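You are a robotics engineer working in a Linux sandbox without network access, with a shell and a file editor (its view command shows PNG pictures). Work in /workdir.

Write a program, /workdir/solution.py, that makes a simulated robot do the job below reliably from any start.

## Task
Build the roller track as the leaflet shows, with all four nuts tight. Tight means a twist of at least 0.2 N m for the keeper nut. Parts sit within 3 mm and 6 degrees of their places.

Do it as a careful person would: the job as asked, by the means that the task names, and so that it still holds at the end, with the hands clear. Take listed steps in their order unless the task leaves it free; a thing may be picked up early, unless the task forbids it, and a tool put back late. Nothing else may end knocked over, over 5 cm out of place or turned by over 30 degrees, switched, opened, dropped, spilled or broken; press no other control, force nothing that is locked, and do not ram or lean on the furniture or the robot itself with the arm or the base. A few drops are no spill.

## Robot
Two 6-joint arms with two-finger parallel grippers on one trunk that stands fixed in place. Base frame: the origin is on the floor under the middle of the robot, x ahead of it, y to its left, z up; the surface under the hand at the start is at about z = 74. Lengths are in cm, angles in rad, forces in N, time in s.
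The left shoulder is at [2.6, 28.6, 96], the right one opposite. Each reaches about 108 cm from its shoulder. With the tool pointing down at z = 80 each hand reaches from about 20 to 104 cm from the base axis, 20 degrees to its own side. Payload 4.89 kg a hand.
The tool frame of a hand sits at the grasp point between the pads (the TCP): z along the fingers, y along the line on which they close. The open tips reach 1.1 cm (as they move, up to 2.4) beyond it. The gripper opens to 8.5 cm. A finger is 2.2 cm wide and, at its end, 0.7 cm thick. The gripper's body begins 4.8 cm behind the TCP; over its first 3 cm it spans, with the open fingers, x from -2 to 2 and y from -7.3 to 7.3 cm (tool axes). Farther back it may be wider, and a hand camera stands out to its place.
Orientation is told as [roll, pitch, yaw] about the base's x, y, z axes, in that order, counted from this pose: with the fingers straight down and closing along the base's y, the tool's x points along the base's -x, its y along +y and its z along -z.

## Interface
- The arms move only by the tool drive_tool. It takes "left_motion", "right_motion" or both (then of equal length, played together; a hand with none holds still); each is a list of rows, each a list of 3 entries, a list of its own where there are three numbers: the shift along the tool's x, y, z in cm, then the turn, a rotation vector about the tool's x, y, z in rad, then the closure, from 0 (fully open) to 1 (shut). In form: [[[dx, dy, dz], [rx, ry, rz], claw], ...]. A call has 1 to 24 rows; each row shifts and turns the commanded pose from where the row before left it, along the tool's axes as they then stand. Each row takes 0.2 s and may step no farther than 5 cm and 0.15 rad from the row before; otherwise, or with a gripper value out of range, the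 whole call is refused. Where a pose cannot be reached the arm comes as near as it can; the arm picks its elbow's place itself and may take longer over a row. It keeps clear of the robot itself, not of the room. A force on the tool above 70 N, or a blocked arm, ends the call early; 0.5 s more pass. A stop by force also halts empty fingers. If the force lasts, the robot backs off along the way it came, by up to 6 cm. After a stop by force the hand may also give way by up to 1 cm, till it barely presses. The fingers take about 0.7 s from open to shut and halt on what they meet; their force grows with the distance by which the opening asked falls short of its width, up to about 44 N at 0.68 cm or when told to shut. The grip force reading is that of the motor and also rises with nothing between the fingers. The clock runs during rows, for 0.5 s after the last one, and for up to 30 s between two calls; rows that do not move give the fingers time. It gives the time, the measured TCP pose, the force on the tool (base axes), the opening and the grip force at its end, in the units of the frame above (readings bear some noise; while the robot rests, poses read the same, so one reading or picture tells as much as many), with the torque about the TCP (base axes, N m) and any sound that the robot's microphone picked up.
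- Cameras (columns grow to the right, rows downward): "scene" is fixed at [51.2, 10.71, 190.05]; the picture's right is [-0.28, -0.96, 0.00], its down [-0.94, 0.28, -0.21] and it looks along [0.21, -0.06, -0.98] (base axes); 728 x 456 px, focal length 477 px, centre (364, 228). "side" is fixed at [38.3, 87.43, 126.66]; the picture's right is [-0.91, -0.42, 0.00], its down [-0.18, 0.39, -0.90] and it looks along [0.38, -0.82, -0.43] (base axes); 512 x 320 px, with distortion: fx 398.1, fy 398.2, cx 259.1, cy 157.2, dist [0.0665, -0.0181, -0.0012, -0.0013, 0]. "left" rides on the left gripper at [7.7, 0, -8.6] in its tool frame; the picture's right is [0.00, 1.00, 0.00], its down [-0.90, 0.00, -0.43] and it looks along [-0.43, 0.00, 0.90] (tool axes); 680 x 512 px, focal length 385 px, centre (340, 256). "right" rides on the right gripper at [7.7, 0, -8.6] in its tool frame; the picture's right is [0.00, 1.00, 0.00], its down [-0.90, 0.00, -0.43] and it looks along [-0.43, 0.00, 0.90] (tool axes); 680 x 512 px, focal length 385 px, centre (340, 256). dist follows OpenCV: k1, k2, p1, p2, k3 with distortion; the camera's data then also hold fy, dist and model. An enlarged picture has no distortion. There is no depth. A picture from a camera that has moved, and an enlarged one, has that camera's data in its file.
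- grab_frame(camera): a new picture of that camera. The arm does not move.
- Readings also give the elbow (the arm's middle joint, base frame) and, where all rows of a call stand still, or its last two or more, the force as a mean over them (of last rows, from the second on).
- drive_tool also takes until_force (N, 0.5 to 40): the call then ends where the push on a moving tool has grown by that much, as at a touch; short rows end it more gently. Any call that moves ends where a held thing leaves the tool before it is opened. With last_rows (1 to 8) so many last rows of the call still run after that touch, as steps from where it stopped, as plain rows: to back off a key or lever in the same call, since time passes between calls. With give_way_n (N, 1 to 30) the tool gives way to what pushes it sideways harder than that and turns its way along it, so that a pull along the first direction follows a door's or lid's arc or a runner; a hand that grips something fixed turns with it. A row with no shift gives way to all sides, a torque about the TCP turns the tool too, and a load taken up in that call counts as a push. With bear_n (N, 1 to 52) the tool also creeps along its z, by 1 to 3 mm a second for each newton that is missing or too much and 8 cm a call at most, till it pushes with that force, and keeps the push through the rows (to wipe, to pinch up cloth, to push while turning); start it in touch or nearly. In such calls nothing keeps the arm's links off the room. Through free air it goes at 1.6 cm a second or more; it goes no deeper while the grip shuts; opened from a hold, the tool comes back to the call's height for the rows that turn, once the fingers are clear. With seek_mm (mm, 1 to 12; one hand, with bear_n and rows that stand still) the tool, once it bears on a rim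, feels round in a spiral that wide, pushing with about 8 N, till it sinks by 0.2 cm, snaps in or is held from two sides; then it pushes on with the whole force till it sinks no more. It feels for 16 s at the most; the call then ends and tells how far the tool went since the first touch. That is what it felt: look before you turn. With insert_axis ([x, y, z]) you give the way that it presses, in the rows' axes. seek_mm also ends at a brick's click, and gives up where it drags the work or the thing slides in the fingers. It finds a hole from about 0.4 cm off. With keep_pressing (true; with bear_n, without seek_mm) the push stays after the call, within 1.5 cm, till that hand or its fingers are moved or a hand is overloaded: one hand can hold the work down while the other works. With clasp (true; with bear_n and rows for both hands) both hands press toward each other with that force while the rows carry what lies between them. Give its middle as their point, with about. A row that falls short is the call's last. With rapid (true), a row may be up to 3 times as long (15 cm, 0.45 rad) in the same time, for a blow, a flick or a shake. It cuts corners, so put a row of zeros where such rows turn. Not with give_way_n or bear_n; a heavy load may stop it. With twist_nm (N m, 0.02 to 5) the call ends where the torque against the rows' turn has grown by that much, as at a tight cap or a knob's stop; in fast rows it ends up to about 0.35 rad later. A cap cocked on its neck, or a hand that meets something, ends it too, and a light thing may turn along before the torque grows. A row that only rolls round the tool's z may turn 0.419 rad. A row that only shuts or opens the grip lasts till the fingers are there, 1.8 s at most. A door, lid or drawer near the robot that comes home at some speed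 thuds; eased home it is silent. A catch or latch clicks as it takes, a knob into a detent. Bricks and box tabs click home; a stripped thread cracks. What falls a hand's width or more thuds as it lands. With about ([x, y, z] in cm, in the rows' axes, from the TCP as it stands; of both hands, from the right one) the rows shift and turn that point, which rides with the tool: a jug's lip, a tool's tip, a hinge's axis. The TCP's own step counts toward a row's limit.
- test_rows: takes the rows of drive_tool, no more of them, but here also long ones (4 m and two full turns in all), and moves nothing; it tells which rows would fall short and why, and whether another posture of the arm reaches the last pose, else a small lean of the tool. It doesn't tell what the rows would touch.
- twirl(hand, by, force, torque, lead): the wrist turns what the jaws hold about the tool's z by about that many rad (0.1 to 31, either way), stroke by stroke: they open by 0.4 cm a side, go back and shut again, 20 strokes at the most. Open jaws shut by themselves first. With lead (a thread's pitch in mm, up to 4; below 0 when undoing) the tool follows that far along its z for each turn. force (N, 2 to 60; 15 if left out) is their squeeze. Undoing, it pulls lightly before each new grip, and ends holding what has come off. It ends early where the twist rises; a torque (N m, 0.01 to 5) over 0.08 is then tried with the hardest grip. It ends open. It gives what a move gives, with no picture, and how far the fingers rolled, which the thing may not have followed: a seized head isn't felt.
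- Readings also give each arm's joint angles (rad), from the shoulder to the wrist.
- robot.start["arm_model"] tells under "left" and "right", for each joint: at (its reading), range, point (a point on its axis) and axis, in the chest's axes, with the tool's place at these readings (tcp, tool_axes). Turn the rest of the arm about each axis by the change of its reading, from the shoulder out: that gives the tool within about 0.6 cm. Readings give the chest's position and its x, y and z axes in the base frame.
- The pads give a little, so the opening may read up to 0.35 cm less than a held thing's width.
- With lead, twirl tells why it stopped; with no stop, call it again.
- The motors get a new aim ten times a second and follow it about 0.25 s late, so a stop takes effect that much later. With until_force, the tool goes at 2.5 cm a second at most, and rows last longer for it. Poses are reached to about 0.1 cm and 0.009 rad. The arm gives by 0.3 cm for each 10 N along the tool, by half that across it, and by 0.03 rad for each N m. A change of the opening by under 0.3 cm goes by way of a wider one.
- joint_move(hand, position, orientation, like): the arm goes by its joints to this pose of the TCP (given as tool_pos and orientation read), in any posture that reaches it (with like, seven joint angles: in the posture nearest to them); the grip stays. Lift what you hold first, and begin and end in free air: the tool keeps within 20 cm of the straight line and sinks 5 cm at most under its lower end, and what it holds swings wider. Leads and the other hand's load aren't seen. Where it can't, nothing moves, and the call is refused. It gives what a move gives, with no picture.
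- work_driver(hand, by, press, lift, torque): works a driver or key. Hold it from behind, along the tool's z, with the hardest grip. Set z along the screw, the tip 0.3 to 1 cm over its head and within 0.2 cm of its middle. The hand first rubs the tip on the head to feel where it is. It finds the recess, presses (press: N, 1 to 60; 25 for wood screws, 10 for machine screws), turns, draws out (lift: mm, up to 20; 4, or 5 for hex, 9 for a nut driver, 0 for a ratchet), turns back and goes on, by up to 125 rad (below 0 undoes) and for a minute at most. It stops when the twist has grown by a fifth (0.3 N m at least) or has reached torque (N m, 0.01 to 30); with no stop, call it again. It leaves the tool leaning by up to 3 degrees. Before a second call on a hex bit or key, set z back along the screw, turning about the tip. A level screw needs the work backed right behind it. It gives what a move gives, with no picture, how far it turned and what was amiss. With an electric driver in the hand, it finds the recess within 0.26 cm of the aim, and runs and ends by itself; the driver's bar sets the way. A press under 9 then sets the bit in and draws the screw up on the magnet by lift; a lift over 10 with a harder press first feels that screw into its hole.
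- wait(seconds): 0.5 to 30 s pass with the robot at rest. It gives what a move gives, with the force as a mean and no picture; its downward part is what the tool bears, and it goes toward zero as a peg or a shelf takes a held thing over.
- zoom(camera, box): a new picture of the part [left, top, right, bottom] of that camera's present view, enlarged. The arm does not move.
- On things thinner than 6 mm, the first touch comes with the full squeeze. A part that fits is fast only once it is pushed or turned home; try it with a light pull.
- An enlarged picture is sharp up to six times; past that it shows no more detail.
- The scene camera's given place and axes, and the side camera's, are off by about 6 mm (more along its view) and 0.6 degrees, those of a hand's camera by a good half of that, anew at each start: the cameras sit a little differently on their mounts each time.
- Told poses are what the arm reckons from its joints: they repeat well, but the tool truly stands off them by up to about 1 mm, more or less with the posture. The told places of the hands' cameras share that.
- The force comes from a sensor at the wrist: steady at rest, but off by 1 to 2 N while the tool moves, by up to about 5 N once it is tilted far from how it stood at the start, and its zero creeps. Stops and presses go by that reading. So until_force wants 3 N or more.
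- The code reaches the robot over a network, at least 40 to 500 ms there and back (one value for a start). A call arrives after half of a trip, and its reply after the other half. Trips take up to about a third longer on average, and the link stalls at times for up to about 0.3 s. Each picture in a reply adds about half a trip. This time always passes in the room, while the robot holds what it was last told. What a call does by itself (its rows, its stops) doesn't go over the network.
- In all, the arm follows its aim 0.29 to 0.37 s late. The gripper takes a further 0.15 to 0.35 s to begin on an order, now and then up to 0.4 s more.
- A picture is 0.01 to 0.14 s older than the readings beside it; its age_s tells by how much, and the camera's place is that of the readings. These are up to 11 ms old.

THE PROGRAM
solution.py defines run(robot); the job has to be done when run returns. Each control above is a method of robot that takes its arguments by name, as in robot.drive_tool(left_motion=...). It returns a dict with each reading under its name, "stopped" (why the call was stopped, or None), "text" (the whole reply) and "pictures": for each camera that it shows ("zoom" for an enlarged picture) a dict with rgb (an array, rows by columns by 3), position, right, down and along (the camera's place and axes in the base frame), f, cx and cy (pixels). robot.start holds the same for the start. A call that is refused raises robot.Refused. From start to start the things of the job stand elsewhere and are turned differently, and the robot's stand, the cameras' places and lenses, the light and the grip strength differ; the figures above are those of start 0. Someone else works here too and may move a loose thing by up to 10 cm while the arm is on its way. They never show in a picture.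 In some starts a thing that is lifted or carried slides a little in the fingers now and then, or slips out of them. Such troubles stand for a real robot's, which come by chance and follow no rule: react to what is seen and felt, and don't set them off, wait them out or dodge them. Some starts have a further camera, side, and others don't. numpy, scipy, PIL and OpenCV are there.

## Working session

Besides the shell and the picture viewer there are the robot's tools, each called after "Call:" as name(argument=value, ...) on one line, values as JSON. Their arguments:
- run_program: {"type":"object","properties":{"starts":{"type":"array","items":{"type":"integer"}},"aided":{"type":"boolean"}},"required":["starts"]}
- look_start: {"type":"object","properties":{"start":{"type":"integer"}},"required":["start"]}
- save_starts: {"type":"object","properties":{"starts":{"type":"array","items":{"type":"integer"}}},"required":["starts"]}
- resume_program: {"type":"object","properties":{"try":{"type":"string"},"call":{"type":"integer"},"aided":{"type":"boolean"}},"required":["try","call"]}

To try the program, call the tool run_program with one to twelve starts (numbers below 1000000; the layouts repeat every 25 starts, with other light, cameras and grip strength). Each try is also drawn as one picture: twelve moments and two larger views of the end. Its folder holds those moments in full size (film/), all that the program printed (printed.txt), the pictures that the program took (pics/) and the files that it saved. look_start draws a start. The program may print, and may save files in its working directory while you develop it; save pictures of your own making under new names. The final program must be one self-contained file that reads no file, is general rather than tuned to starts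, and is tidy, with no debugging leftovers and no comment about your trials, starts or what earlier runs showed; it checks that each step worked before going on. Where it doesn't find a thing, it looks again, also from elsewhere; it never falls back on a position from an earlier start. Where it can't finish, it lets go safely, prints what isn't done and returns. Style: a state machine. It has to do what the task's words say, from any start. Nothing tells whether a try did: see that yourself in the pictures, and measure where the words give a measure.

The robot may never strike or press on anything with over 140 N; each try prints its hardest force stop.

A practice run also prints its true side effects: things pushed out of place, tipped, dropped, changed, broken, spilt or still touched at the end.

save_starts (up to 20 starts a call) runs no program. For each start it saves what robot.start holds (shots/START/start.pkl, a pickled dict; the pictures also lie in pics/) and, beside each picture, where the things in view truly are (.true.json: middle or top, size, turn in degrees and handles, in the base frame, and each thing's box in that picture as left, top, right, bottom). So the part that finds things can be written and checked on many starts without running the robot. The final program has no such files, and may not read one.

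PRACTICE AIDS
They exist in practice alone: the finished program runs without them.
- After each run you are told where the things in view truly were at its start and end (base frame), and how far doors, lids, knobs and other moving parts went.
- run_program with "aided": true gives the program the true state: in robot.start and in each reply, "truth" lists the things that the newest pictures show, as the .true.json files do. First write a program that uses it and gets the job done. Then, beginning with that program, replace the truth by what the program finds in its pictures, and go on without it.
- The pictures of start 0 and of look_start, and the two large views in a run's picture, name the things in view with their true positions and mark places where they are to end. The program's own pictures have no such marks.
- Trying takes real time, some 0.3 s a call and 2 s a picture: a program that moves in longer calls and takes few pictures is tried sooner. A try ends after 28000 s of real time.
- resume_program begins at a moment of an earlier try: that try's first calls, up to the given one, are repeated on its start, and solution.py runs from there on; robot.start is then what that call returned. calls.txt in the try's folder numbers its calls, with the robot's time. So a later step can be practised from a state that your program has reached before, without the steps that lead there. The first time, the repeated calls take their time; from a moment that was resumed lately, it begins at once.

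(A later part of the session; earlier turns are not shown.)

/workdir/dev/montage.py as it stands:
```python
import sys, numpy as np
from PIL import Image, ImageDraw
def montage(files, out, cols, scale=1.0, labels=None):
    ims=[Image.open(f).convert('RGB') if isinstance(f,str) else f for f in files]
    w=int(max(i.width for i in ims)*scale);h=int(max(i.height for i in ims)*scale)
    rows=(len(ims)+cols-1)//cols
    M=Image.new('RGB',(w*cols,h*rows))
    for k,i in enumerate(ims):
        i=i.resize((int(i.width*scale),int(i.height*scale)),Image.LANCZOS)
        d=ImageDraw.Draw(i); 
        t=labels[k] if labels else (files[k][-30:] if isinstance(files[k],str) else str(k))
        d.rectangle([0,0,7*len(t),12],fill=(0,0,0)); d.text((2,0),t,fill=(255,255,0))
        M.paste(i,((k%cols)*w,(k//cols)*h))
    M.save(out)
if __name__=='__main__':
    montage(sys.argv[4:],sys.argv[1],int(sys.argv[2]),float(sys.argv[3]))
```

```bash
cd /workdir; cat src/i_job.py; cat dev/trace.py dev/rl.py
```

```text
# ----------------------------------------------------------------------------------------------
# The job, as a state machine.
# ----------------------------------------------------------------------------------------------

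PITCH, TIGHT = 1.25, 0.4  # the studs' pitch in mm, and the torque for the nuts in N m
PLATE_FOUND = 0.42  # the share of the plate's edges that has to show
NUT_START = 0.74  # how far above its seat a nut meets the thread
MOST_MOVES, MOST_SEARCHES, MOST_TRIES = 80, 4, 3


def backward(tool):
    """The way out of a grip: as nearly up as the pads allow."""
    return unit(Z - tool[2, 1] * tool[:3, 1])


def told_sight(picture):
    """A picture with the camera's pose as the robot tells it."""
    return Sight(picture, pose(picture["position"], np.transpose([picture[k] for k in ("right", "down", "along")])))


class Job:
    """Each state is a method that returns the next state. Between moves, the hands are at cruising height."""

    def __init__(self, robot):
        self.robot, self.readings = robot, dict(robot.start)
        self.arms = [Arm(robot, self.readings, side) for side in ("right", "left")]
        self.world = World()
        self.overviews = [robot.start["pictures"]["scene"]]  # pictures to look for the plate in
        self.overview = None  # the one that shows it best
        self.move = None
        self.hold = None  # the tool's pose in the frame of the part that is being moved
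        self.target = None  # the pose that this part is to get
        self.goal = None  # the tool's pose that gives it that
        self.hint = None  # where to look first for something that has gone astray
        self.inspected = 0  # how many kinds of parts have been checked as a whole
        self.moves = self.searches = self.tries = 0

    def run(self):
        state = self.locate
        while state:
            try:
                state = state()
            except self.robot.Refused as refusal:
                self.note(f"a call was refused: {refusal}")
                state = None if state == self.finish else self.finish

    # Helpers

    def note(self, text):
        print(f"{self.readings['clock']:6.0f} s  {text}")

    def park(self, arm):
        if norm(arm.tool[:3, 3] - arm.home[:3, 3]) > 3:
            arm.drive(route(self.world, arm, arm.home) or [arm.aim])

    def travel(self, arm, goal, load=None):
        """Takes a hand to cruising height above a pose, with the other arm out of the way."""
        poses = route(self.world, arm, goal, load)
        if poses is None:
            return False
        for other in self.arms:
            if other is not arm:
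                self.park(other)
        return arm.drive(poses)

    def busy_first(self):
        return sorted(self.arms, key=lambda arm: arm is not self.move.arm)

    def view(self, arms, target, distance, direction):
        """A list with a picture of a point in the plate's frame, or an empty one if no hand gets there."""
        world = self.world
        for arm, T in viewpoints(world, arms, apply(world.plate, target), distance, world.plate[:3, :3] @ direction)[:6]:
            arm.aim_fingers(FULL_OPENING)
            if self.travel(arm, T):
                return [arm.look()]
        return []

    def scan(self, sides, offset=0):
        """Pictures of the halves of the table."""
        sights = []
        for side in sides:
            for x, y in ((-12, 24), (-12, 47), (11, 47), (11, 24), (15, 0), (-15, 0))[:6 if side < 0 else 4]:
                sights += self.view(self.arms[::-side], (x + offset, side * y - offset, 0), 31, (0.1 * offset, 0, -1))
        return sights

    def is_holding(self):
        """Whether the part is in the fingers; after a stop they first get time to close on nothing."""
        arm = self.move.arm
        if self.readings["stopped"] and arm.claw == 1:
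            arm.set_fingers(0)
        return arm.claw == 1 and -0.6 < arm.opening - self.move.width < 0.25

    def height_left(self):
        return self.move.arm.tool[2, 3] - self.goal[2, 3]

    def watch(self):
        """Looks how the part sits in the fingers, and sets the goal by that; tells whether it could be made out."""
        world, move = self.world, self.move
        part, sight = move.part, move.arm.look()
        merit, T = fit_held(part.kind, self.hold, sight, world.bodies())
        if merit > LIKELY:
            self.hold = inv(T) @ sight.tool
        part.pose, target = sight.tool @ inv(self.hold), self.target
        if move.seat is not None:
            plate = realign(world, sight, [other.body for other in (part, *world.parts)])
            target = part.kind.nearest(plate @ part.kind.seats[move.seat], target)
        self.goal = target @ self.hold
        return merit > LIKELY

    def can_seat(self):
        """Whether the hold, as it now is, will do to bring the part into its seat."""
        arm, kind = self.move.arm, self.move.part.kind
        poses = shifted(np.array([self.goal] * 2), np.outer((0.25, kind.entry), Z))
        room = self.world.relief().grade_arm(arm, poses, hand_points(self.move.width))
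        off_axis = norm(inv(self.hold)[:2, 3])
        is_askew = kind is NUT and (tilt_of(self.goal) > NUT_TILT + 0.03 or off_axis > 0.25)
        return room.min() > 0 and arm.reaches(poses, -0.1).all() and not is_askew

    def withdraw(self):
        """Opens the fingers a little and takes them up to cruising height."""
        arm = self.move.arm
        if arm.claw == 1:
            arm.set_fingers(max(self.move.width, arm.opening) + 2 * RELEASE_SWEEP)
        arm.go(arm.within_reach(shifted(arm.aim, 2.5 * backward(arm.aim))[None])[0], 1.0)
        self.travel(arm, arm.aim)

    def setback(self, text, is_lost=False):
        """Ends a move that went wrong, and has the place looked at again."""
        part = self.move.part
        self.note(f"{part.kind.name}: {text}")
        part.failures += 1
        self.hint = part.place
        if is_lost and part in self.world.parts:
            self.world.parts.remove(part)
        self.withdraw()
        return self.search

    def slipped(self):
        self.move.part.pose = self.move.arm.tool @ inv(self.hold)
        return self.setback("it slipped out of the fingers", is_lost=True)

    # States: finding things

    def locate(self):
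        """Finds the plate and the leaflet roughly."""
        world, sights = self.world, [told_sight(picture) for picture in self.overviews]
        plate, shown, self.overview = max([(*match_plate(sight, guess_plate(sight)[1], 2.5), sight) for sight in sights],
                                          key=lambda entry: entry[1])
        if shown < PLATE_FOUND:
            return self.step_aside
        world.plate = pose((*plate[:2, 3], TABLE_HEIGHT), plate[:3, :3])
        self.overview.camera = world.plate @ inv(plate) @ self.overview.camera
        world.leaflet = find_leaflet([self.overview], world.plate)
        choose_homes(world, self.arms)
        return self.survey

    def step_aside(self):
        """Draws the hands back from over the table, and takes new pictures with every camera."""
        self.world.plate = None
        self.searches += 1
        if self.searches > MOST_SEARCHES:
            return self.finish
        for arm in self.arms:
            out = (arm.tool[:3, 3] - arm.base) * (1, 1, 0)
            arm.go(pose(arm.base + unit(out) * max(norm(out) - 10, 36) + 16 * Z, arm.aim[:3, :3]), 4.0)
        self.overviews = [self.robot.grab_frame(camera=name)["pictures"][name] for name in self.robot.start["pictures"]]
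        return self.locate

    def survey(self):
        """Looks over the whole table from close by, calibrates the hands' cameras and finds the parts."""
        world, sights, close = self.world, [], []
        for arm in self.arms:
            sights += self.scan([arm.outward])
            for angle in (-1.3, 0.3, 1.9):
                close += self.view([arm], (0, 4 * arm.outward, 2), 26, rot(-arm.outward * angle * Z) @ (0.4, 0, -1))
        sights += close
        for arm in self.arms:
            own = [sight for sight in sights if sight.arm is arm] or [arm.look()]
            arm.tint = np.median([table_tint(sight) for sight in own], 0)
            arm.mount = pose(np.median([find_fingers(sight)[:3, 3] for sight in own[:4]], 0), MOUNT[:3, :3])
            for sight in own:
                sight.camera = sight.tool @ arm.mount
        if not close:
            return self.step_aside
        rough = best([match_plate(sight, world.plate, 3.0)[::-1] for sight in close])[1]
        plate = calibrate(sights, rough, [(LEAFLET, world.leaflet)])
        if support(PLATE, plate, close) < PLATE_FOUND:
            return self.step_aside
        self.overview.camera = plate @ inv(world.plate) @ self.overview.camera
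        world.plate = plate
        world.leaflet = find_leaflet([self.overview, *sights], plate)
        review(world, sights, TABLE_TOP)
        self.note(f"found {len(world.parts)} parts")
        return self.choose

    def search(self):
        """Looks about the place of a mishap, and if that doesn't help, over the whole table from new angles."""
        world, hint, self.hint = self.world, self.hint, None
        if hint is not None:
            target = apply(inv(world.plate), hint) * (1, 1, 0)
            sights = [sight for side in SIDES for sight in self.view(self.busy_first(), target, 30, (0.1, 0.35 * side, -1))]
            review(world, sights, around(world, hint, 25))
        if hint is None or world.missing(self.move.part.kind):
            review(world, self.scan(SIDES, 3 * (-1) ** self.searches * ((self.searches + 1) // 2)), TABLE_TOP)
        return self.choose

    def choose(self):
        """Picks the next move, in the leaflet's order."""
        world = self.world
        complete = len(list(itertools.takewhile(lambda kind: not world.free_seats(kind), KINDS)))
        self.inspected = min(self.inspected, complete)
        self.moves += 1
        if self.inspected == len(KINDS) or self.moves > MOST_MOVES:
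            return self.finish
        if self.inspected < complete:
            return self.inspect
        move = plan(world, self.arms, KINDS[complete]) if world.loose(KINDS[complete]) else None
        if move is None:
            self.searches += 1
            return self.search if self.searches <= MOST_SEARCHES else self.finish
        self.move, self.tries = move, 0
        self.hold = inv(move.part.pose) @ move.pick
        self.target = move.goal @ inv(self.hold)
        return self.approach

    # States: moving a part

    def approach(self):
        """Brings the hand above the part and looks whether it's still there."""
        world, move = self.world, self.move
        arm, part, before = move.arm, move.part, move.part.pose
        arm.aim_fingers(move.width + 2 * (PICK_SWEEP + (0, 0, 0.2, 0.6)[move.room]))
        if not self.travel(arm, shifted(move.pick, 3 * backward(move.pick))):
            return self.setback("no way to it")
        if not recognise(world, part, [arm.look()]):
            part.pose = before
            return self.setback("not where it was", is_lost=True)
        distance, angle = part.kind.apart(before, part.pose)
        part.pose = part.kind.nearest(part.pose, before)
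        return self.grip if distance < 0.3 and angle < 0.1 else self.choose

    def grip(self):
        """Lowers the fingers round the part and shuts them."""
        arm, part = self.move.arm, self.move.part
        pick = part.pose @ self.hold
        above = arm.within_reach(shifted(pick, 3 * backward(pick))[None])[0]
        arm.drive([*line(arm.aim, above), *line(above, pick, 1.0)], until_force=TOUCH)
        if norm(arm.tool[:3, 3] - pick[:3, 3]) > 0.3:
            return self.setback("something is in the fingers' way")
        arm.home_in(pick, 0.07)
        self.hold = inv(part.pose) @ arm.tool
        arm.set_fingers(0)
        if not self.is_holding():
            return self.setback("the fingers missed it")
        self.hold[:3, 3] -= (self.hold[:3, 3] @ self.hold[:3, 1]) * self.hold[:3, 1]
        self.world.parts.remove(part)
        return self.carry if part.stud is None else self.tighten

    def carry(self):
        move = self.move
        load = apply(inv(self.hold), move.part.kind.shape.corners[::3])
        arrived = self.travel(move.arm, self.target @ self.hold, load)
        if not self.is_holding():
            return self.slipped()
        if not arrived:
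            return self.put_aside
        return self.set_down if move.seat is None else self.line_up

    def put_aside(self):
        """Gives up the part's target for a spot on the table, from where it can be taken afresh."""
        move = self.move
        part = move.part
        self.note(f"{part.kind.name}: to be taken afresh")
        part.pose = move.arm.tool @ inv(self.hold)
        part.failures += 1
        self.tries += 1
        goal = Planner(self.world, self.arms, part.kind).parking(move, self.hold)
        if goal is None or self.tries > MOST_TRIES + 2:
            self.lower()
            return self.setback("put down where the hand was", is_lost=True)
        self.move, self.target = move._replace(seat=None), goal @ inv(self.hold)
        return self.carry

    def lower(self):
        """Lowers what the hand holds till something takes its weight."""
        arm = self.move.arm
        arm.shift(-self.world.height(arm.aim[:3, 3]) * Z, 1.0, until_force=TOUCH)

    def set_down(self):
        """Puts the part on the table."""
        arm, part = self.move.arm, self.move.part
        self.watch()
        arm.drive([*line(arm.aim, shifted(self.goal, 3 * Z)), *line(shifted(self.goal, 3 * Z), shifted(self.goal, -0.8 * Z), 0.5)],
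                  until_force=TOUCH)
        if not self.is_holding():
            return self.slipped()
        part.pose = arm.tool @ inv(self.hold)
        self.withdraw()
        self.world.parts.append(part)
        if not recognise(self.world, part, [arm.look()]):
            return self.setback("not where it was put", is_lost=True)
        self.note(f"{part.kind.name} set down on the table")
        return self.choose

    def line_up(self):
        """Brings the part just above its seat, by sight."""
        arm, kind = self.move.arm, self.move.part.kind
        for _ in range(5):
            if not self.is_holding():
                return self.slipped()
            if not (self.watch() and self.can_seat()):
                return self.put_aside
            above = shifted(self.goal, (kind.entry + HOVER) * Z)
            if norm(above[:3, 3] - arm.tool[:3, 3]) < 0.35 and angle_between(above, arm.tool) < 0.03:
                arm.home_in(above, 0.045, apply(inv(self.hold), kind.half * Y))
                return self.insert
            arm.go(above, 1.0, until_force=TOUCH)
        return self.put_aside

    def insert(self):
        """Slides the part home, or a nut onto its stud; where it lands on a rim, it feels for the hole."""
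        arm, kind = self.move.arm, self.move.part.kind
        arm.shift(-(self.height_left() + 0.25) * Z, 0.3 if kind is NUT else 0.5, until_force=TOUCH)
        self.note(f"touch at {self.height_left():.2f}")
        if kind is not NUT and self.height_left() > 0.2 and self.is_holding():
            arm.drive([arm.aim] * 2, bear_n=10, seek_mm=4, insert_axis=(-arm.aim[2, :3]).tolist())
            self.note(f"seek to {self.height_left():.2f}")
        if not self.is_holding():
            return self.slipped()
        if kind is NUT and abs(self.height_left() - NUT_START) < 0.25:
            return self.tighten
        if kind is not NUT and self.height_left() < 0.35:
            return self.confirm
        arm.shift((kind.entry + HOVER - self.height_left()) * Z, 1.0)
        self.tries += 1
        return self.line_up if self.tries < MOST_TRIES else self.put_aside

    def tighten(self):
        """Runs a nut down its stud till the torque is reached."""
        arm, part = self.move.arm, self.move.part
        for _ in range(6):
            arm.take_in(self.robot.twirl(hand=arm.side, by=25, torque=TIGHT, lead=PITCH), True)
            if self.readings["stopped"]:
                break
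        arm.aim_fingers(arm.opening)
        if "torque asked for" not in (self.readings["stopped"] or ""):
            part.pose = self.target
            return self.setback("it didn't get tight", is_lost=True)
        return self.confirm

    def confirm(self):
        """Lets go, and looks whether the part sits in its place."""
        world, move = self.world, self.move
        part = move.part
        self.withdraw()
        sight = move.arm.look()
        part.pose = world.seat_pose(part.kind, move.seat)
        realign(world, sight, [other.body for other in (part, *world.parts)])
        if not is_seated(world, part.kind, move.seat, [sight]):
            return self.setback("not in its place", is_lost=True)
        part.seat, part.stud = move.seat, None
        world.parts.append(part)
        self.note(f"{part.kind.name} in place")
        self.searches = 0
        return self.choose

    # States: checking and ending

    def inspect(self):
        """Checks all that has been built so far and can still be seen."""
        world = self.world
        sights = [sight for side in SIDES for sight in self.view(self.busy_first(), (0, 8 * side, 4), 24, (0.2, 0, -1))]
        for sight in sights:
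            realign(world, sight, [part.body for part in world.parts])
        for part in [part for part in world.parts if part.seat is not None]:
            views = showing(sights, part.kind, part.pose, world.bodies([part]), 0.6)
            if views and not is_seated(world, part.kind, part.seat, views, [part]):
                self.note(f"{part.kind.name}: no longer in its place")
                world.parts.remove(part)
                self.move, self.hint = self.move._replace(part=part), part.place
                return self.search
        self.inspected += 1
        return self.choose

    def finish(self):
        """Lets go of anything still held, clears the hands away and tells what is left undone."""
        if self.world.plate is None:
            print("Not done: the base plate wasn't found, so nothing was built.")
            return None
        for kind in KINDS:
            if self.world.free_seats(kind):
                print(f"Not done: {len(self.world.free_seats(kind))} of the {kind.name}s not in place.")
        if self.move and self.is_holding():
            self.lower()
            self.withdraw()
        for arm in self.arms:
            self.park(arm)
        return None


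def run(robot):
    Job(robot).run()


# ---- development wrapper ----
import pickle, time, os, traceback
_LOG = open('trace.txt', 'w')
def _f(v, n=2): return np.round(np.asarray(v, float), n).tolist()
def log(*a):
    print(*a, file=_LOG); _LOG.flush()
class _Spy:
    def __init__(s, robot): s.r = robot; s.n = 0; s.start = robot.start; s.Refused = robot.Refused
    def __getattr__(s, name):
        fn = getattr(s.r, name)
        def call(**k):
            s.n += 1
            r = fn(**k)
            if name in ('grab_frame', 'zoom'):
                _truths[s.n] = r.get('truth')
                log(f'  #{s.n} {name} {k}'); return r
            side = k.get('hand') or ('left' if 'left_motion' in k else 'right')
            rows = k.get(side + '_motion', [])
            o = {a: (b if a != 'insert_axis' and a != 'about' else _f(b)) for a, b in k.items() if 'motion' not in a}
            extra = {a: b for a, b in r.items() if not a.startswith(('left', 'right', 'chest')) and a not in ('clock', 'stopped', 'text', 'pictures', 'truth')}
            log(f"  #{s.n} {name} {side[0]} rows {len(rows)} claw {round(rows[-1][2], 2) if rows else ''} {o} t={r.get('clock')} pos {r.get(side + '_tool_pos')} F {r.get(side + '_ft_force')} M {r.get(side + '_torque')} op {r.get(side + '_opening')} {r['stopped'] or ''} {extra or ''}")
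            return r
        return call
_looks = []; _truths = {}
_look = Arm.look
def _look2(self):
    s = _look(self)
    _looks.append((self.robot.n, self.side, s.tool, self.mount, self.tint, self.opening, s.f, s.centre)); s.n = self.robot.n
    return s
Arm.look = _look2
_held = fit_held
def fit_held(kind, hold, sight, others):
    m, T = _held(kind, hold, sight, others)
    E = sight.tool @ inv(hold); R = sight.tool[:3, :3]
    log('    held', kind.name, round(m, 2), 'shift', _f(R.T @ (T[:3, 3] - E[:3, 3]), 3), 'turn', _f(R.T @ rotvec(T @ inv(E)), 3))
    _events.append(('held', sight.n, kind.name, T, E))
    tr = _truths.get(sight.n) or []
    tr = tr.get('things', []) if isinstance(tr, dict) else tr
    tr = [t for t in tr if t['name'] == kind.name and norm(np.array(t['centre']) - T[:3, 3]) < 3]
    if tr: log('    truth-fit', _f(R.T @ (np.array(tr[0]['centre']) - T[:3, 3])), 'truth-expected', _f(R.T @ (np.array(tr[0]['centre']) - E[:3, 3])), 'tilt', tr[0]['tilt'])
    return m, T
_events = []
_rec = recognise
def recognise(world, part, sights):
    b = part.pose; ok = _rec(world, part, sights); o = world.bodies([part])
    log('    recognise', part.kind.name, ok, _f(part.place), 'moved', _f(part.kind.apart(b, part.pose), 3), 'merit', round(credibility(world, part.kind, part.pose, clearest(sights, part.kind, part.pose, o, 3), o), 2))
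    _events.append(('rec', sights[0].n, part.kind.name, part.pose, b))
    return ok
_exs = examine_seat
def examine_seat(world, kind, seat, sights, without=()):
    m, T = _exs(world, kind, seat, sights, without)
    log('    seat', kind.name, seat, round(m, 2), _f(apply(inv(world.seat_pose(kind, seat)), T[:3, 3])))
    return m, T
_home = Arm.home_in
def _home2(self, T, *a):
    e0 = T[:3, 3] - self.tool[:3, 3]; r = _home(self, T, *a)
    log('    home_in', _f(e0, 3), '->', _f(T[:3, 3] - self.tool[:3, 3], 3), _f(rotvec(T @ inv(self.tool)), 4)); return r
Arm.home_in = _home2
def _note(self, text):
    log(f"* {self.readings['clock']:.0f} {text}")
    if ':' in text: _issues.append(f"{self.readings['clock']:.0f} {text}")
_issues = []
Job.note = _note
def _dump(job):
    w = job.world
    return dict(plate=w.plate, leaflet=w.leaflet, parts=[(p.kind.name, p.pose, p.seat, p.failures) for p in w.parts], studs=[p.stud for p in w.parts], target=job.target, counts=(job.inspected, job.hint, job.tries), arms=[(a.side, a.mount, a.tint, a.home, a.keep_off, a.claw) for a in job.arms], hold=job.hold,
                move=job.move and (job.move.arm.side, job.move.part.kind.name, job.move.part.pose, *job.move[3:]), goal=getattr(job, 'goal', None))
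def _restore(job, d):
    K = {k.name: k for k in KINDS}; w = job.world
    w.plate, w.leaflet = d['plate'], d['leaflet']
    for name, T, seat, failures in d['parts']:
        p = Part(K[name], T); p.seat = seat; p.failures = failures; w.parts.append(p)
    for a, v in zip(job.arms, d['arms']): _, a.mount, a.tint, a.home, a.keep_off, a.claw = v
    job.hold, job.goal, job.target = d['hold'], d['goal'], d['target']; job.inspected, job.hint, job.tries = d['counts']
    for p, v in zip(w.parts, d['studs']): p.stud = v
    if d['move']:
        side, name, T, *rest = d['move']
        part = next((p for p in w.parts if p.kind.name == name and np.allclose(p.pose, T)), None) or Part(K[name], T)
        job.move = Move(0, next(a for a in job.arms if a.side == side), part, *rest)
RESUME = None
STOP_AT = None
def run(robot):
    spy = _Spy(robot); states = []
    if RESUME:
        past = pickle.load(open(f'/workdir/runs/{RESUME[0]}/states.pkl', 'rb'))
        name, d = [(name, d) for n, name, d in past['states'] if n == RESUME[1]][0]
        spy.start = {**past['start'], **{k: v for k, v in robot.start.items() if k != 'pictures'}}; spy.n = RESUME[1]
    job = Job(spy); state = job.locate
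    if RESUME:
        _restore(job, d); state = getattr(job, name)
    try:
        while state:
            m = job.move
            log(f'[{spy.n}] {state.__name__}' + (f' {m.part.kind.name} {_f(m.part.place, 1)} -> {m.seat} {m.arm.side} cost {m.cost:.1f} w {m.width} room {m.room} tilt {math.degrees(math.acos(min(1, -m.pick[2, 2]))):.0f}/{math.degrees(math.acos(min(1, -m.goal[2, 2]))):.0f} hold {_f(job.hold[:3, 3])}' if state.__name__ == 'approach' else ''))
            states.append((spy.n, state.__name__, _dump(job)))
            if STOP_AT and STOP_AT(job, state.__name__): break
            state = state()
    except Exception:
        log(traceback.format_exc()); print(traceback.format_exc()[-600:])
    pickle.dump(dict(states=states, looks=_looks, truths=_truths, events=_events, start={k: v for k, v in spy.start.items()}), open('states.pkl', 'wb'))
    print('; '.join(_issues)[:500])
    print('clock', job.readings['clock'], 'calls', spy.n, 'placed', sum(p.seat is not None for p in job.world.parts))
    import resource; log('MB', resource.getrusage(resource.RUSAGE_SELF).ru_maxrss // 1000, 'cpu', time.process_time())
from lib import *
def load_run(name):
    return pickle.load(open(f'/workdir/runs/{name}/states.pkl','rb'))
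class J: pass
def world_at(run,n=None,name=None,idx=None):
    if idx is None:
        idx=[i for i,(k,nm,d) in enumerate(run['states']) if (n is None or k==n) and (name is None or nm==name)][-1]
    d=run['states'][idx][2]
    w=World(); w.plate,w.leaflet=d['plate'],d['leaflet']
    for nm,T,seat,f in d['parts']:
        p=Part(KIND[nm],T); p.seat=seat; p.failures=f; w.parts.append(p)
    r=dict(run['start']); arms=[Arm(None,r,'right'),Arm(None,r,'left')]
    for a,v in zip(arms,d['arms']): _,a.mount,a.tint,a.home,a.keep_off,a.claw=v
    return w,arms,d
def sight_at(name,run,n):
    e=[l for l in run['looks'] if l[0]==n][0]
    _,side,tool,mount,tint,op,f,c=e
    files=sorted((f for f in glob.glob(f'/workdir/runs/{name}/pics/*.png') if not os.path.basename(f).startswith('000') and ('left' in f or 'right' in f)),key=lambda f:int(os.path.basename(f).split('_')[0]))
    fn=files[[l[0] for l in run['looks']].index(n)+len(files)-len(run['looks'])]; assert side in fn
    a=FakeArm(side); a.tool=tool; a.mount=mount; a.tint=tint
    s=Sight(dict(rgb=np.array(Image.open(fn).convert('RGB')),f=f,cx=c[0]+.5,cy=c[1]+.5),tool@mount,[(hand_shape(round(op,1)),tool)],a); s.n=n
    return s
```

```bash
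cd /workdir/runs; for d in 009_*; do echo "== $d"; grep -n '^\* .*:' $d/trace.txt | cut -c1-90 | awk '{printf "%s | ", $0} END {print ""}' | cut -c1-900; done; cat ../dev/lib.py
```

```text
== 009_start25
310:* 347 track roller: it slipped out of the fingers | 474:* 520 keeper bar: it slipped out of the fingers | 
== 009_start27
92:* 137 bearing block: the fingers missed it | 300:* 320 bearing block: to be taken afresh | 496:* 491 keeper bar: to be taken afresh | 601:* 587 keeper bar: no longer in its place | 793:* 1384 keeper bar: no longer in its place | 814:* 1402 keeper bar: to be taken afresh | 818:* 1404 keeper bar: it slipped out of the fingers | 847:* 1432 keeper bar: it slipped out of the fingers | 876:* 1462 keeper bar: it slipped out of the fingers | 905:* 1490 keeper bar: it slipped out of the fingers | 934:* 1518 keeper bar: it slipped out of the fingers | 963:* 1547 keeper bar: it slipped out of the fingers | 992:* 1575 keeper bar: it slipped out of the fingers | 1021:* 1604 keeper bar: it slipped out of the fingers | 1045:* 1629 keeper bar: it slipped out of the fingers | 1071:* 1655 keeper bar: to be taken afresh | 1076:* 1657 keeper bar: to be taken afresh | 1080:* 1659 keeper bar: it slipped ou
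== 009_start28
734:* 1500 keeper bar: no longer in its place | 751:* 1515 keeper bar: no longer in its place | 772:* 1546 keeper bar: it slipped out of the fingers | 801:* 1579 keeper bar: to be taken afresh | 805:* 1581 keeper bar: it slipped out of the fingers | 835:* 1618 keeper bar: it slipped out of the fingers | 863:* 1651 keeper bar: it slipped out of the fingers | 891:* 1684 keeper bar: it slipped out of the fingers | 919:* 1717 keeper bar: it slipped out of the fingers | 1001:* 1774 length stop: to be taken afresh | 
== 009_start29
72:* 135 keeper bar: it slipped out of the fingers | 170:* 248 bearing block: it slipped out of the fingers | 198:* 280 bearing block: it slipped out of the fingers | 260:* 344 bearing block: the fingers missed it | 
== 009_start36
130:* 179 bearing block: no way to it | 473:* 527 keeper bar: it slipped out of the fingers | 531:* 582 keeper bar: no longer in its place | 
== 009_start37
104:* 176 bearing block: the fingers missed it | 572:* 880 keeper nut: it slipped out of the fingers | 781:* 1572 keeper bar: no longer in its place | 808:* 1609 keeper bar: it slipped out of the fingers | 833:* 1643 keeper bar: to be taken afresh | 837:* 1646 keeper bar: it slipped out of the fingers | 868:* 1686 keeper bar: to be taken afresh | 872:* 1689 keeper bar: it slipped out of the fingers | 901:* 1725 keeper bar: to be taken afresh | 905:* 1728 keeper bar: it slipped out of the fingers | 928:* 1759 keeper bar: it slipped out of the fingers | 952:* 1792 keeper bar: to be taken afresh | 956:* 1795 keeper bar: it slipped out of the fingers | 986:* 1832 keeper bar: to be taken afresh | 990:* 1835 keeper bar: it slipped out of the fingers | 1018:* 1872 keeper bar: it slipped out of the fingers | 1043:* 1906 keeper bar: it slipped out of the fingers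 | 1066:* 1938 keeper bar: it slipp
== 009_start39
399:* 457 keeper bar: it slipped out of the fingers | 495:* 570 keeper bar: to be taken afresh | 579:* 646 keeper bar: to be taken afresh | 581:* 648 keeper bar: put down where the hand was | 
== 009_start42
499:* 711 keeper nut: it didn't get tight | 524:* 793 keeper nut: it didn't get tight | 550:* 888 keeper nut: it didn't get tight | 698:* 1588 keeper nut: no longer in its place | 740:* 1631 keeper nut: no longer in its place | 782:* 1674 keeper nut: no longer in its place | 824:* 1716 keeper nut: no longer in its place | 866:* 1758 keeper nut: no longer in its place | 908:* 1801 keeper nut: no longer in its place | 950:* 1843 keeper nut: no longer in its place | 992:* 1885 keeper nut: no longer in its place | 1034:* 1927 keeper nut: no longer in its place | 1076:* 1970 keeper nut: no longer in its place | 1119:* 2122 keeper nut: no longer in its place | 
== 009_start43
234:* 254 bearing block: the fingers missed it | 265:* 283 bearing block: to be taken afresh | 834:* 1397 keeper bar: no longer in its place | 
== 009_start44
612:* 1416 keeper nut: it didn't get tight | 790:* 1681 keeper nut: no longer in its place | 833:* 1734 keeper nut: no longer in its place | 876:* 1790 keeper nut: no longer in its place | 919:* 1844 keeper nut: no longer in its place | 962:* 1905 keeper nut: no longer in its place | 1005:* 1975 keeper nut: no longer in its place | 1048:* 2047 keeper nut: no longer in its place | 1091:* 2118 keeper nut: no longer in its place | 1134:* 2191 keeper nut: no longer in its place | 1177:* 2274 keeper nut: no longer in its place | 1220:* 2369 keeper nut: no longer in its place | 1263:* 2453 keeper nut: no longer in its place | 1306:* 2524 keeper nut: no longer in its place | 1350:* 2681 keeper nut: no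 longer in its place | 1411:* 2726 keeper nut: no longer in its place | 1472:* 2770 keeper nut: no longer in its place | 1533:* 2816 keeper nut: no longer in its place | 1580:* 3177 keeper nut: no 
import sys,pickle,glob,time,json,os
for f in sorted(glob.glob('/workdir/src/*.py')): exec(compile(open(f).read(),f,'exec'))
from PIL import Image
from montage import montage
np.set_printoptions(precision=3,suppress=True,linewidth=200)
def draw(s,items,gain=1.2,scale=1,others=()):
    im=np.clip(s.rgb*float(gain),0,255).astype(np.uint8)
    if scale!=1: im=cv2.resize(im,None,fx=scale,fy=scale,interpolation=cv2.INTER_CUBIC)
    for sh,T,col in items:
        P,uv,n=s.outline(sh,T,others,limit=5000)
        uv=np.round((uv+0.5)*scale-0.5).astype(int); im[uv[:,1],uv[:,0]]=col
    return Image.fromarray(im)
def shot(s): return pickle.load(open(f'/workdir/shots/{s}/start.pkl','rb'))
def told(p): return pose(p['position'],np.array([p['right'],p['down'],p['along']]).T)
class FakeArm:
    def __init__(s,side): s.side=side; s.mount=MOUNT; s.tool=None
def load_survey(n):
    st,plate,leaf,log,truth=pickle.load(open(f'/workdir/runs/006_start{n}/survey.pkl','rb'))
    arms={s:FakeArm(s) for s in ('left','right')}
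    sights=[]
    for side,tool,op,pic,tr,target in log:
        a=arms[side]; a.tool=tool
        sights.append(Sight(pic,tool@a.mount,[(hand_shape(round(op,1)),tool)],a))
        sights[-1].told=told(pic)
    return st,plate,leaf,arms,sights,truth
SURV=[1,2,3,4,5,6,7,9,10,11,12,13]
KIND={k.name:k for k in KINDS}
def load_cal(n):
    st,plate,leaf,arms,sights,truth=load_survey(n)
    P,m,cams=pickle.load(open('/workdir/dev/calib.pkl','rb'))[n]
    for s,c in zip(sights,cams): s.camera=c
    for k in arms:
        arms[k].mount=m[k]; arms[k].tint=np.median([table_tint(s) for s in sights if s.arm is arms[k]],0)
    w=World(); w.plate=P; w.leaflet=leaf
    return st,w,sights,truth
def true_pose(t):
    k=KIND[t['name']]; yaw=math.radians(t['yaw'])
    yaw+=np.pi/2
    return k,pose(t['centre'],rot(yaw*Z))
def silhouette(s,shape,T):
    m=np.zeros(s.rgb.shape[:2],np.uint8)
    for h in shape.hulls:
        P=apply(T,h)
        if ((P-s.eye)@s.camera[:3,2]).min()<1: continue
        cv2.fillConvexPoly(m,cv2.convexHull(np.round(s.project(P)).astype(np.int32)),1)
    return m
def crop(s,items,centre,r=3.0,size=240,others=(),gain=1.6):
    c=s.project(centre); h=r*s.scale(centre); k=size/(2*h)
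    M=np.array([[k,0,size/2-k*c[0]],[0,k,size/2-k*c[1]]])
    im=np.clip(cv2.warpAffine(s.rgb,M,(size,size),flags=cv2.INTER_CUBIC)*float(gain),0,255).astype(np.uint8)
    for sh,T,col in items:
        P,uv,n=s.outline(sh,T,others,limit=5000)
        uv=np.round(uv*k+M[:,2]).astype(int); uv=uv[((uv>=0)&(uv<size)).all(1)]; im[uv[:,1],uv[:,0]]=col
    return Image.fromarray(im)
def true_world(n):
    st,w,sights,truth=load_cal(n)
    r=dict(st); arms=[Arm(None,r,'right'),Arm(None,r,'left')]
    choose_homes(w,arms)
    f=f'/workdir/dev/parts{n}.pkl'
    if not os.path.exists(f):
        for kind in (BAR,STOP,ROLLER,BLOCK,GUIDE,NUT): w.parts+=spot(w,kind,sights,len(kind.seats))
        pickle.dump([(p.kind.name,p.pose) for p in w.parts],open(f,'wb'))
    w.parts=[Part(KIND[k],T) for k,T in pickle.load(open(f,'rb'))]
    return w,arms
def tiltdeg(T): return round(math.degrees(math.acos(min(1,-T[2,2]))))
def dry_run(w,arms,verbose=True):
    out=[]
    for kind in KINDS:
        n=0
        while w.free_seats(kind):
            t0=time.time(); n+=1
            m=plan(w,arms,kind) if w.loose(kind) and n<14 else None
            if m is None: out.append(f'NO PLAN {kind.name} {w.free_seats(kind)} {[p.place.round() for p in w.loose(kind)]}'); break
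            G=inv(m.part.pose)@m.pick
            out.append(f"{m.part.kind.name.split()[0][:2]}{m.part.kind.name.split()[1][:2]}>{m.seat}{m.arm.side[0]} c{m.cost:.1f} w{m.width} t{tiltdeg(m.pick)}/{tiltdeg(m.goal)} r{m.room} {time.time()-t0:.0f}s")
            m.part.pose=m.goal@inv(G); m.part.seat=m.seat
    return out
```

```bash
cd /workdir/runs; sed -n 445,500p 009_start25/trace.txt | cut -c1-260; echo; sed -n 50,80p 009_start29/trace.txt | cut -c1-260
```

```text
    truth-fit [0.01, 0.04, -0.01] truth-expected [-0.03, 0.05, -0.02] tilt 0
  #219 drive_tool r rows 3 claw 1.0 {'until_force': 5.0} t=496.7 pos [91.38, -4.56, 84.0] F [-1.7, 0.3, -4.4] M [-0.28, -0.22, -0.08] op 2.2  
  #220 grab_frame {'camera': 'right'}
    held keeper bar 1.02 shift [0.003, -0.001, -0.005] turn [-0.001, 0.001, 0.0]
    truth-fit [0.07, -0.03, 0.02] truth-expected [0.07, -0.03, 0.02] tilt 0
    home_in [-0.0, -0.023, -0.052] -> [-0.0, -0.023, -0.052] [-0.0005, 0.0012, -0.0014]
[220] insert
  #221 drive_tool r rows 6 claw 1.0 {'until_force': 5.0} t=499.5 pos [91.41, -4.53, 81.66] F [-0.9, 0.8, -1.8] M [-0.36, -0.2, -0.06] op 2.2 stopped in row 6 (right hand): the force on the tool changed by as much as was asked; the commanded pose now lies on th
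* 500 touch at 0.06
  #222 drive_tool r rows 1 claw 1.0 {} t=500.5 pos [91.4, -4.54, 81.66] F [-1.3, 0.9, -2.4] M [-0.35, -0.15, -0.04] op 2.2  
[222] confirm
  #223 drive_tool r rows 1 claw 0.67 {} t=502.4 pos [91.4, -4.54, 81.66] F [-1.1, 0.8, -0.2] M [-0.11, -0.14, -0.05] op 2.75  
  #224 drive_tool r rows 3 claw 0.67 {} t=503.8 pos [91.39, -4.56, 84.17] F [-0.9, 0.1, -0.9] M [0.01, -0.12, -0.06] op 2.75  
  #225 drive_tool r rows 4 claw 0.67 {} t=505.5 pos [91.39, -4.55, 86.31] F [-0.8, 0.3, -0.6] M [-0.03, -0.1, -0.05] op 2.75  
  #226 grab_frame {'camera': 'right'}
    seat keeper bar 1 0.97 [-0.01, 0.0, 0.21]
* 506 keeper bar in place
[226] choose
[226] approach keeper bar [97.5, -8.1, 74.4] -> None right cost 10.2 w 2.2 room 3 tilt 15/15 hold [-0.0, 8.65, 2.43]
  #227 drive_tool r rows 5 claw 0.52 {} t=508.7 pos [96.16, -16.63, 86.18] F [-1.5, -0.1, -0.2] M [0.01, -0.19, -0.06] op 4.16  
  #228 grab_frame {'camera': 'right'}
    recognise keeper bar True [97.44, -8.03, 74.48] moved [0.073, 0.001] merit 0.93
[228] grip
  #229 drive_tool r rows 5 claw 0.52 {'until_force': 5.0} t=513.6 pos [96.11, -16.59, 76.81] F [-1.1, 0.5, 0.6] M [-0.12, -0.14, -0.05] op 4.16  
    home_in [0.029, 0.011, 0.095] -> [0.029, 0.011, 0.095] [-0.0041, -0.0042, -0.0022]
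  #230 drive_tool r rows 1 claw 1.0 {} t=515.9 pos [96.11, -16.55, 76.83] F [-1.7, 0.2, 0.3] M [-0.02, -0.22, -0.11] op 2.2  
[230] carry
  #231 drive_tool r rows 13 claw 1.0 {} t=518.7 pos [82.54, -15.77, 86.5] F [0.1, -0.5, -0.8] M [0.03, -0.03, -0.03] op 0.0 stopped in row 11 (right hand): the held thing left the tool; the commanded pose is now the measured one {'stopped in row 11 (right hand
  #232 drive_tool r rows 1 claw 1.0 {} t=519.8 pos [82.73, -15.61, 86.77] F [-1.7, 0.0, 0.1] M [-0.02, -0.22, -0.09] op 0.0  
* 520 keeper bar: it slipped out of the fingers
  #233 drive_tool r rows 1 claw 0.67 {} t=521.4 pos [82.73, -15.61, 86.76] F [-1.7, 0.0, 0.2] M [-0.02, -0.21, -0.08] op 2.79  
  #234 drive_tool r rows 3 claw 0.67 {} t=522.9 pos [82.72, -15.61, 89.21] F [-1.0, 0.1, -0.5] M [-0.02, -0.13, -0.08] op 2.79  
  #235 drive_tool r rows 2 claw 0.67 {} t=524.1 pos [82.72, -15.61, 89.19] F [-0.6, 0.3, -0.6] M [-0.04, -0.09, -0.05] op 2.79  
[235] search
  #236 drive_tool r rows 24 claw 0.0 {} t=529.9 pos [83.35, -4.27, 93.82] F [-0.7, -0.1, 0.1] M [0.01, -0.11, -0.02] op 8.51  
  #237 grab_frame {'camera': 'right'}
  #238 drive_tool r rows 23 claw 0.0 {} t=535.8 pos [82.34, -9.39, 93.78] F [-0.5, 0.9, 0.0] M [-0.13, -0.06, -0.01] op 8.51  
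  #239 grab_frame {'camera': 'right'}
    recognise guide roller True [62.56, 13.67, 75.96] moved [0.025, 0.0] merit 0.87
    recognise keeper nut True [84.43, -23.14, 74.71] moved [0.06, 0.0] merit 0.94
    recognise keeper nut True [80.33, -28.63, 74.71] moved [0.038, 0.0] merit 0.95
    seat keeper bar 0 0.1 [-0.13, -0.0, 0.08]
[239] choose
[239] approach keeper bar [81.0, -15.3, 77.8] -> 0 right cost 3.4 w 2.2 room 3 tilt 6/8 hold [0.0, 3.73, 2.01]
  #240 drive_tool r rows 8 claw 0.52 {} t=540.1 pos [77.51, -17.32, 85.11] F [0.0, 0.5, -0.1] M [-0.07, 0.02, -0.01] op 4.16  
  #241 grab_frame {'camera': 'right'}
    recognise keeper bar True [81.02, -15.33, 77.78] moved [0.056, 0.016] merit 0.93
[241] grip
  #242 drive_tool r rows 4 claw 0.52 {'until_force': 5.0} t=543.9 pos [77.6, -17.44, 78.91] F [-0.1, -0.2, -0.3] M [0.01, -0.02, 0.0] op 4.16  
  #243 drive_tool r rows 1 claw 0.52 {'until_force': 5.0} t=544.9 pos [77.48, -17.48, 78.78] F [-0.7, 0.3, -0.4] M [-0.04, -0.11, -0.01] op 4.16  
    home_in [-0.096, -0.023, -0.088] -> [0.024, 0.017, 0.042] [-0.002, -0.0004, 0.0021]
  #244 drive_tool r rows 1 claw 1.0 {} t=547.0 pos [77.48, -17.51, 78.81] F [-0.6, -0.7, 0.6] M [-0.08, -0.11, -0.06] op 2.24  
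[244] carry
  #245 drive_tool r rows 15 claw 1.0 {} t=550.9 pos [78.58, -3.67, 86.29] F [0.3, -0.1, -4.7] M [-0.18, 0.03, 0.0] op 2.2  
[245] line_up
  #246 grab_frame {'camera': 'right'}

    seat bearing block 5 0.12 [0.02, 0.02, -0.05]
    seat guide roller 0 0.11 [0.02, 0.01, 0.12]
    seat guide roller 1 0.08 [0.01, 0.01, 0.06]
    seat keeper nut 0 0.13 [0.01, 0.04, -0.04]
    seat keeper nut 1 0.08 [-0.0, 0.01, 0.02]
    seat keeper nut 2 0.11 [0.02, 0.01, 0.03]
    seat keeper nut 3 0.12 [0.01, 0.02, 0.05]
* 80 found 18 parts
[36] choose
[36] approach keeper bar [57.4, -45.4, 74.5] -> None right cost 1.4 w 2.2 room 3 tilt 0/0 hold [-0.0, 0.0, 2.03]
  #37 drive_tool l rows 24 claw 0.0 {} t=116.4 pos [39.5, 51.04, 106.92] F [-0.2, 0.5, 0.4] M [-0.07, -0.02, 0.0] op 8.53  
  #38 drive_tool l rows 5 claw 0.0 {} t=118.6 pos [35.15, 66.42, 109.94] F [0.2, 0.3, 0.0] M [-0.05, 0.04, 0.0] op 8.53  
  #39 drive_tool r rows 13 claw 0.52 {} t=122.3 pos [57.46, -45.32, 84.75] F [-0.6, 0.2, 0.2] M [-0.05, -0.06, -0.01] op 4.08  
  #40 grab_frame {'camera': 'right'}
    recognise keeper bar True [57.34, -45.45, 74.42] moved [0.138, 0.001] merit 0.93
[40] grip
  #41 drive_tool r rows 6 claw 0.52 {'until_force': 5.0} t=127.5 pos [57.31, -45.46, 76.47] F [-0.1, 0.5, -0.3] M [-0.07, -0.01, -0.01] op 4.08  
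    home_in [0.026, 0.014, -0.018] -> [0.026, 0.014, -0.018] [0.0, 0.0, 0.0014]
  #42 drive_tool r rows 1 claw 1.0 {} t=129.2 pos [57.31, -45.46, 76.48] F [-0.3, 0.6, -0.1] M [-0.1, -0.04, -0.06] op 2.2  
[42] carry
  #43 drive_tool r rows 22 claw 1.0 {} t=133.3 pos [50.77, -67.16, 87.28] F [0.5, 1.1, -0.6] M [-0.17, 0.06, 0.02] op 0.0 stopped in row 16 (right hand): the held thing left the tool; the commanded pose is now the measured one {'heard': 'thud', 'stopped in row
  #44 drive_tool r rows 1 claw 1.0 {} t=134.6 pos [50.8, -66.98, 87.27] F [-0.8, 0.8, -0.1] M [-0.11, -0.1, -0.01] op 0.0  
* 135 keeper bar: it slipped out of the fingers
  #45 drive_tool r rows 1 claw 0.67 {} t=136.3 pos [50.79, -66.97, 87.27] F [-0.9, 0.8, -0.4] M [-0.12, -0.11, -0.01] op 2.81  
  #46 drive_tool r rows 3 claw 0.67 {} t=138.1 pos [50.79, -66.96, 89.77] F [-0.8, 0.5, -1.0] M [-0.08, -0.09, -0.02] op 2.81  
  #47 drive_tool r rows 2 claw 0.67 {} t=139.6 pos [50.78, -66.96, 89.76] F [-0.9, 0.6, -0.8] M [-0.09, -0.12, -0.03] op 2.81  
[47] search
  #48 drive_tool r rows 21 claw 0.0 {} t=145.0 pos [52.15, -64.46, 93.76] F [-0.3, 0.1, 0.0] M [-0.02, -0.03, -0.01] op 8.53  
  #49 grab_frame {'camera': 'right'}
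  #50 drive_tool r rows 23 claw 0.0 {} t=151.5 pos [48.5, -68.35, 93.78] F [-0.3, 1.1, 0.4] M [-0.15, -0.05, 0.0] op 8.53  
  #51 grab_frame {'camera': 'right'}
```

```bash
cd /workdir/runs; ls 009_start25; cat 009_start25/printed.txt | head -30; sed -n 1,12p 009_start25/calls.txt | cut -c1-300; ls 009_start25/film
```

```text
calls.txt
film
film.png
pics
printed.txt
solution.py
states.pkl
trace.txt
347 track roller: it slipped out of the fingers; 520 keeper bar: it slipped out of the fingers
clock 1473.6 calls 395 placed 18
1 5.1 s drive_tool
2 7.5 s drive_tool
3 7.7 s grab_frame
4 10.2 s drive_tool
5 10.4 s grab_frame
6 14.2 s drive_tool
7 14.4 s grab_frame
8 16.8 s drive_tool
9 17.0 s grab_frame
10 20.2 s drive_tool
11 20.4 s grab_frame
12 23.0 s drive_tool
00_0s.png
01_37s.png
02_66s.png
03_142s.png
04_204s.png
05_286s.png
06_360s.png
07_502s.png
08_768s.png
09_1105s.png
10_1266s.png
11_1474s.png
```

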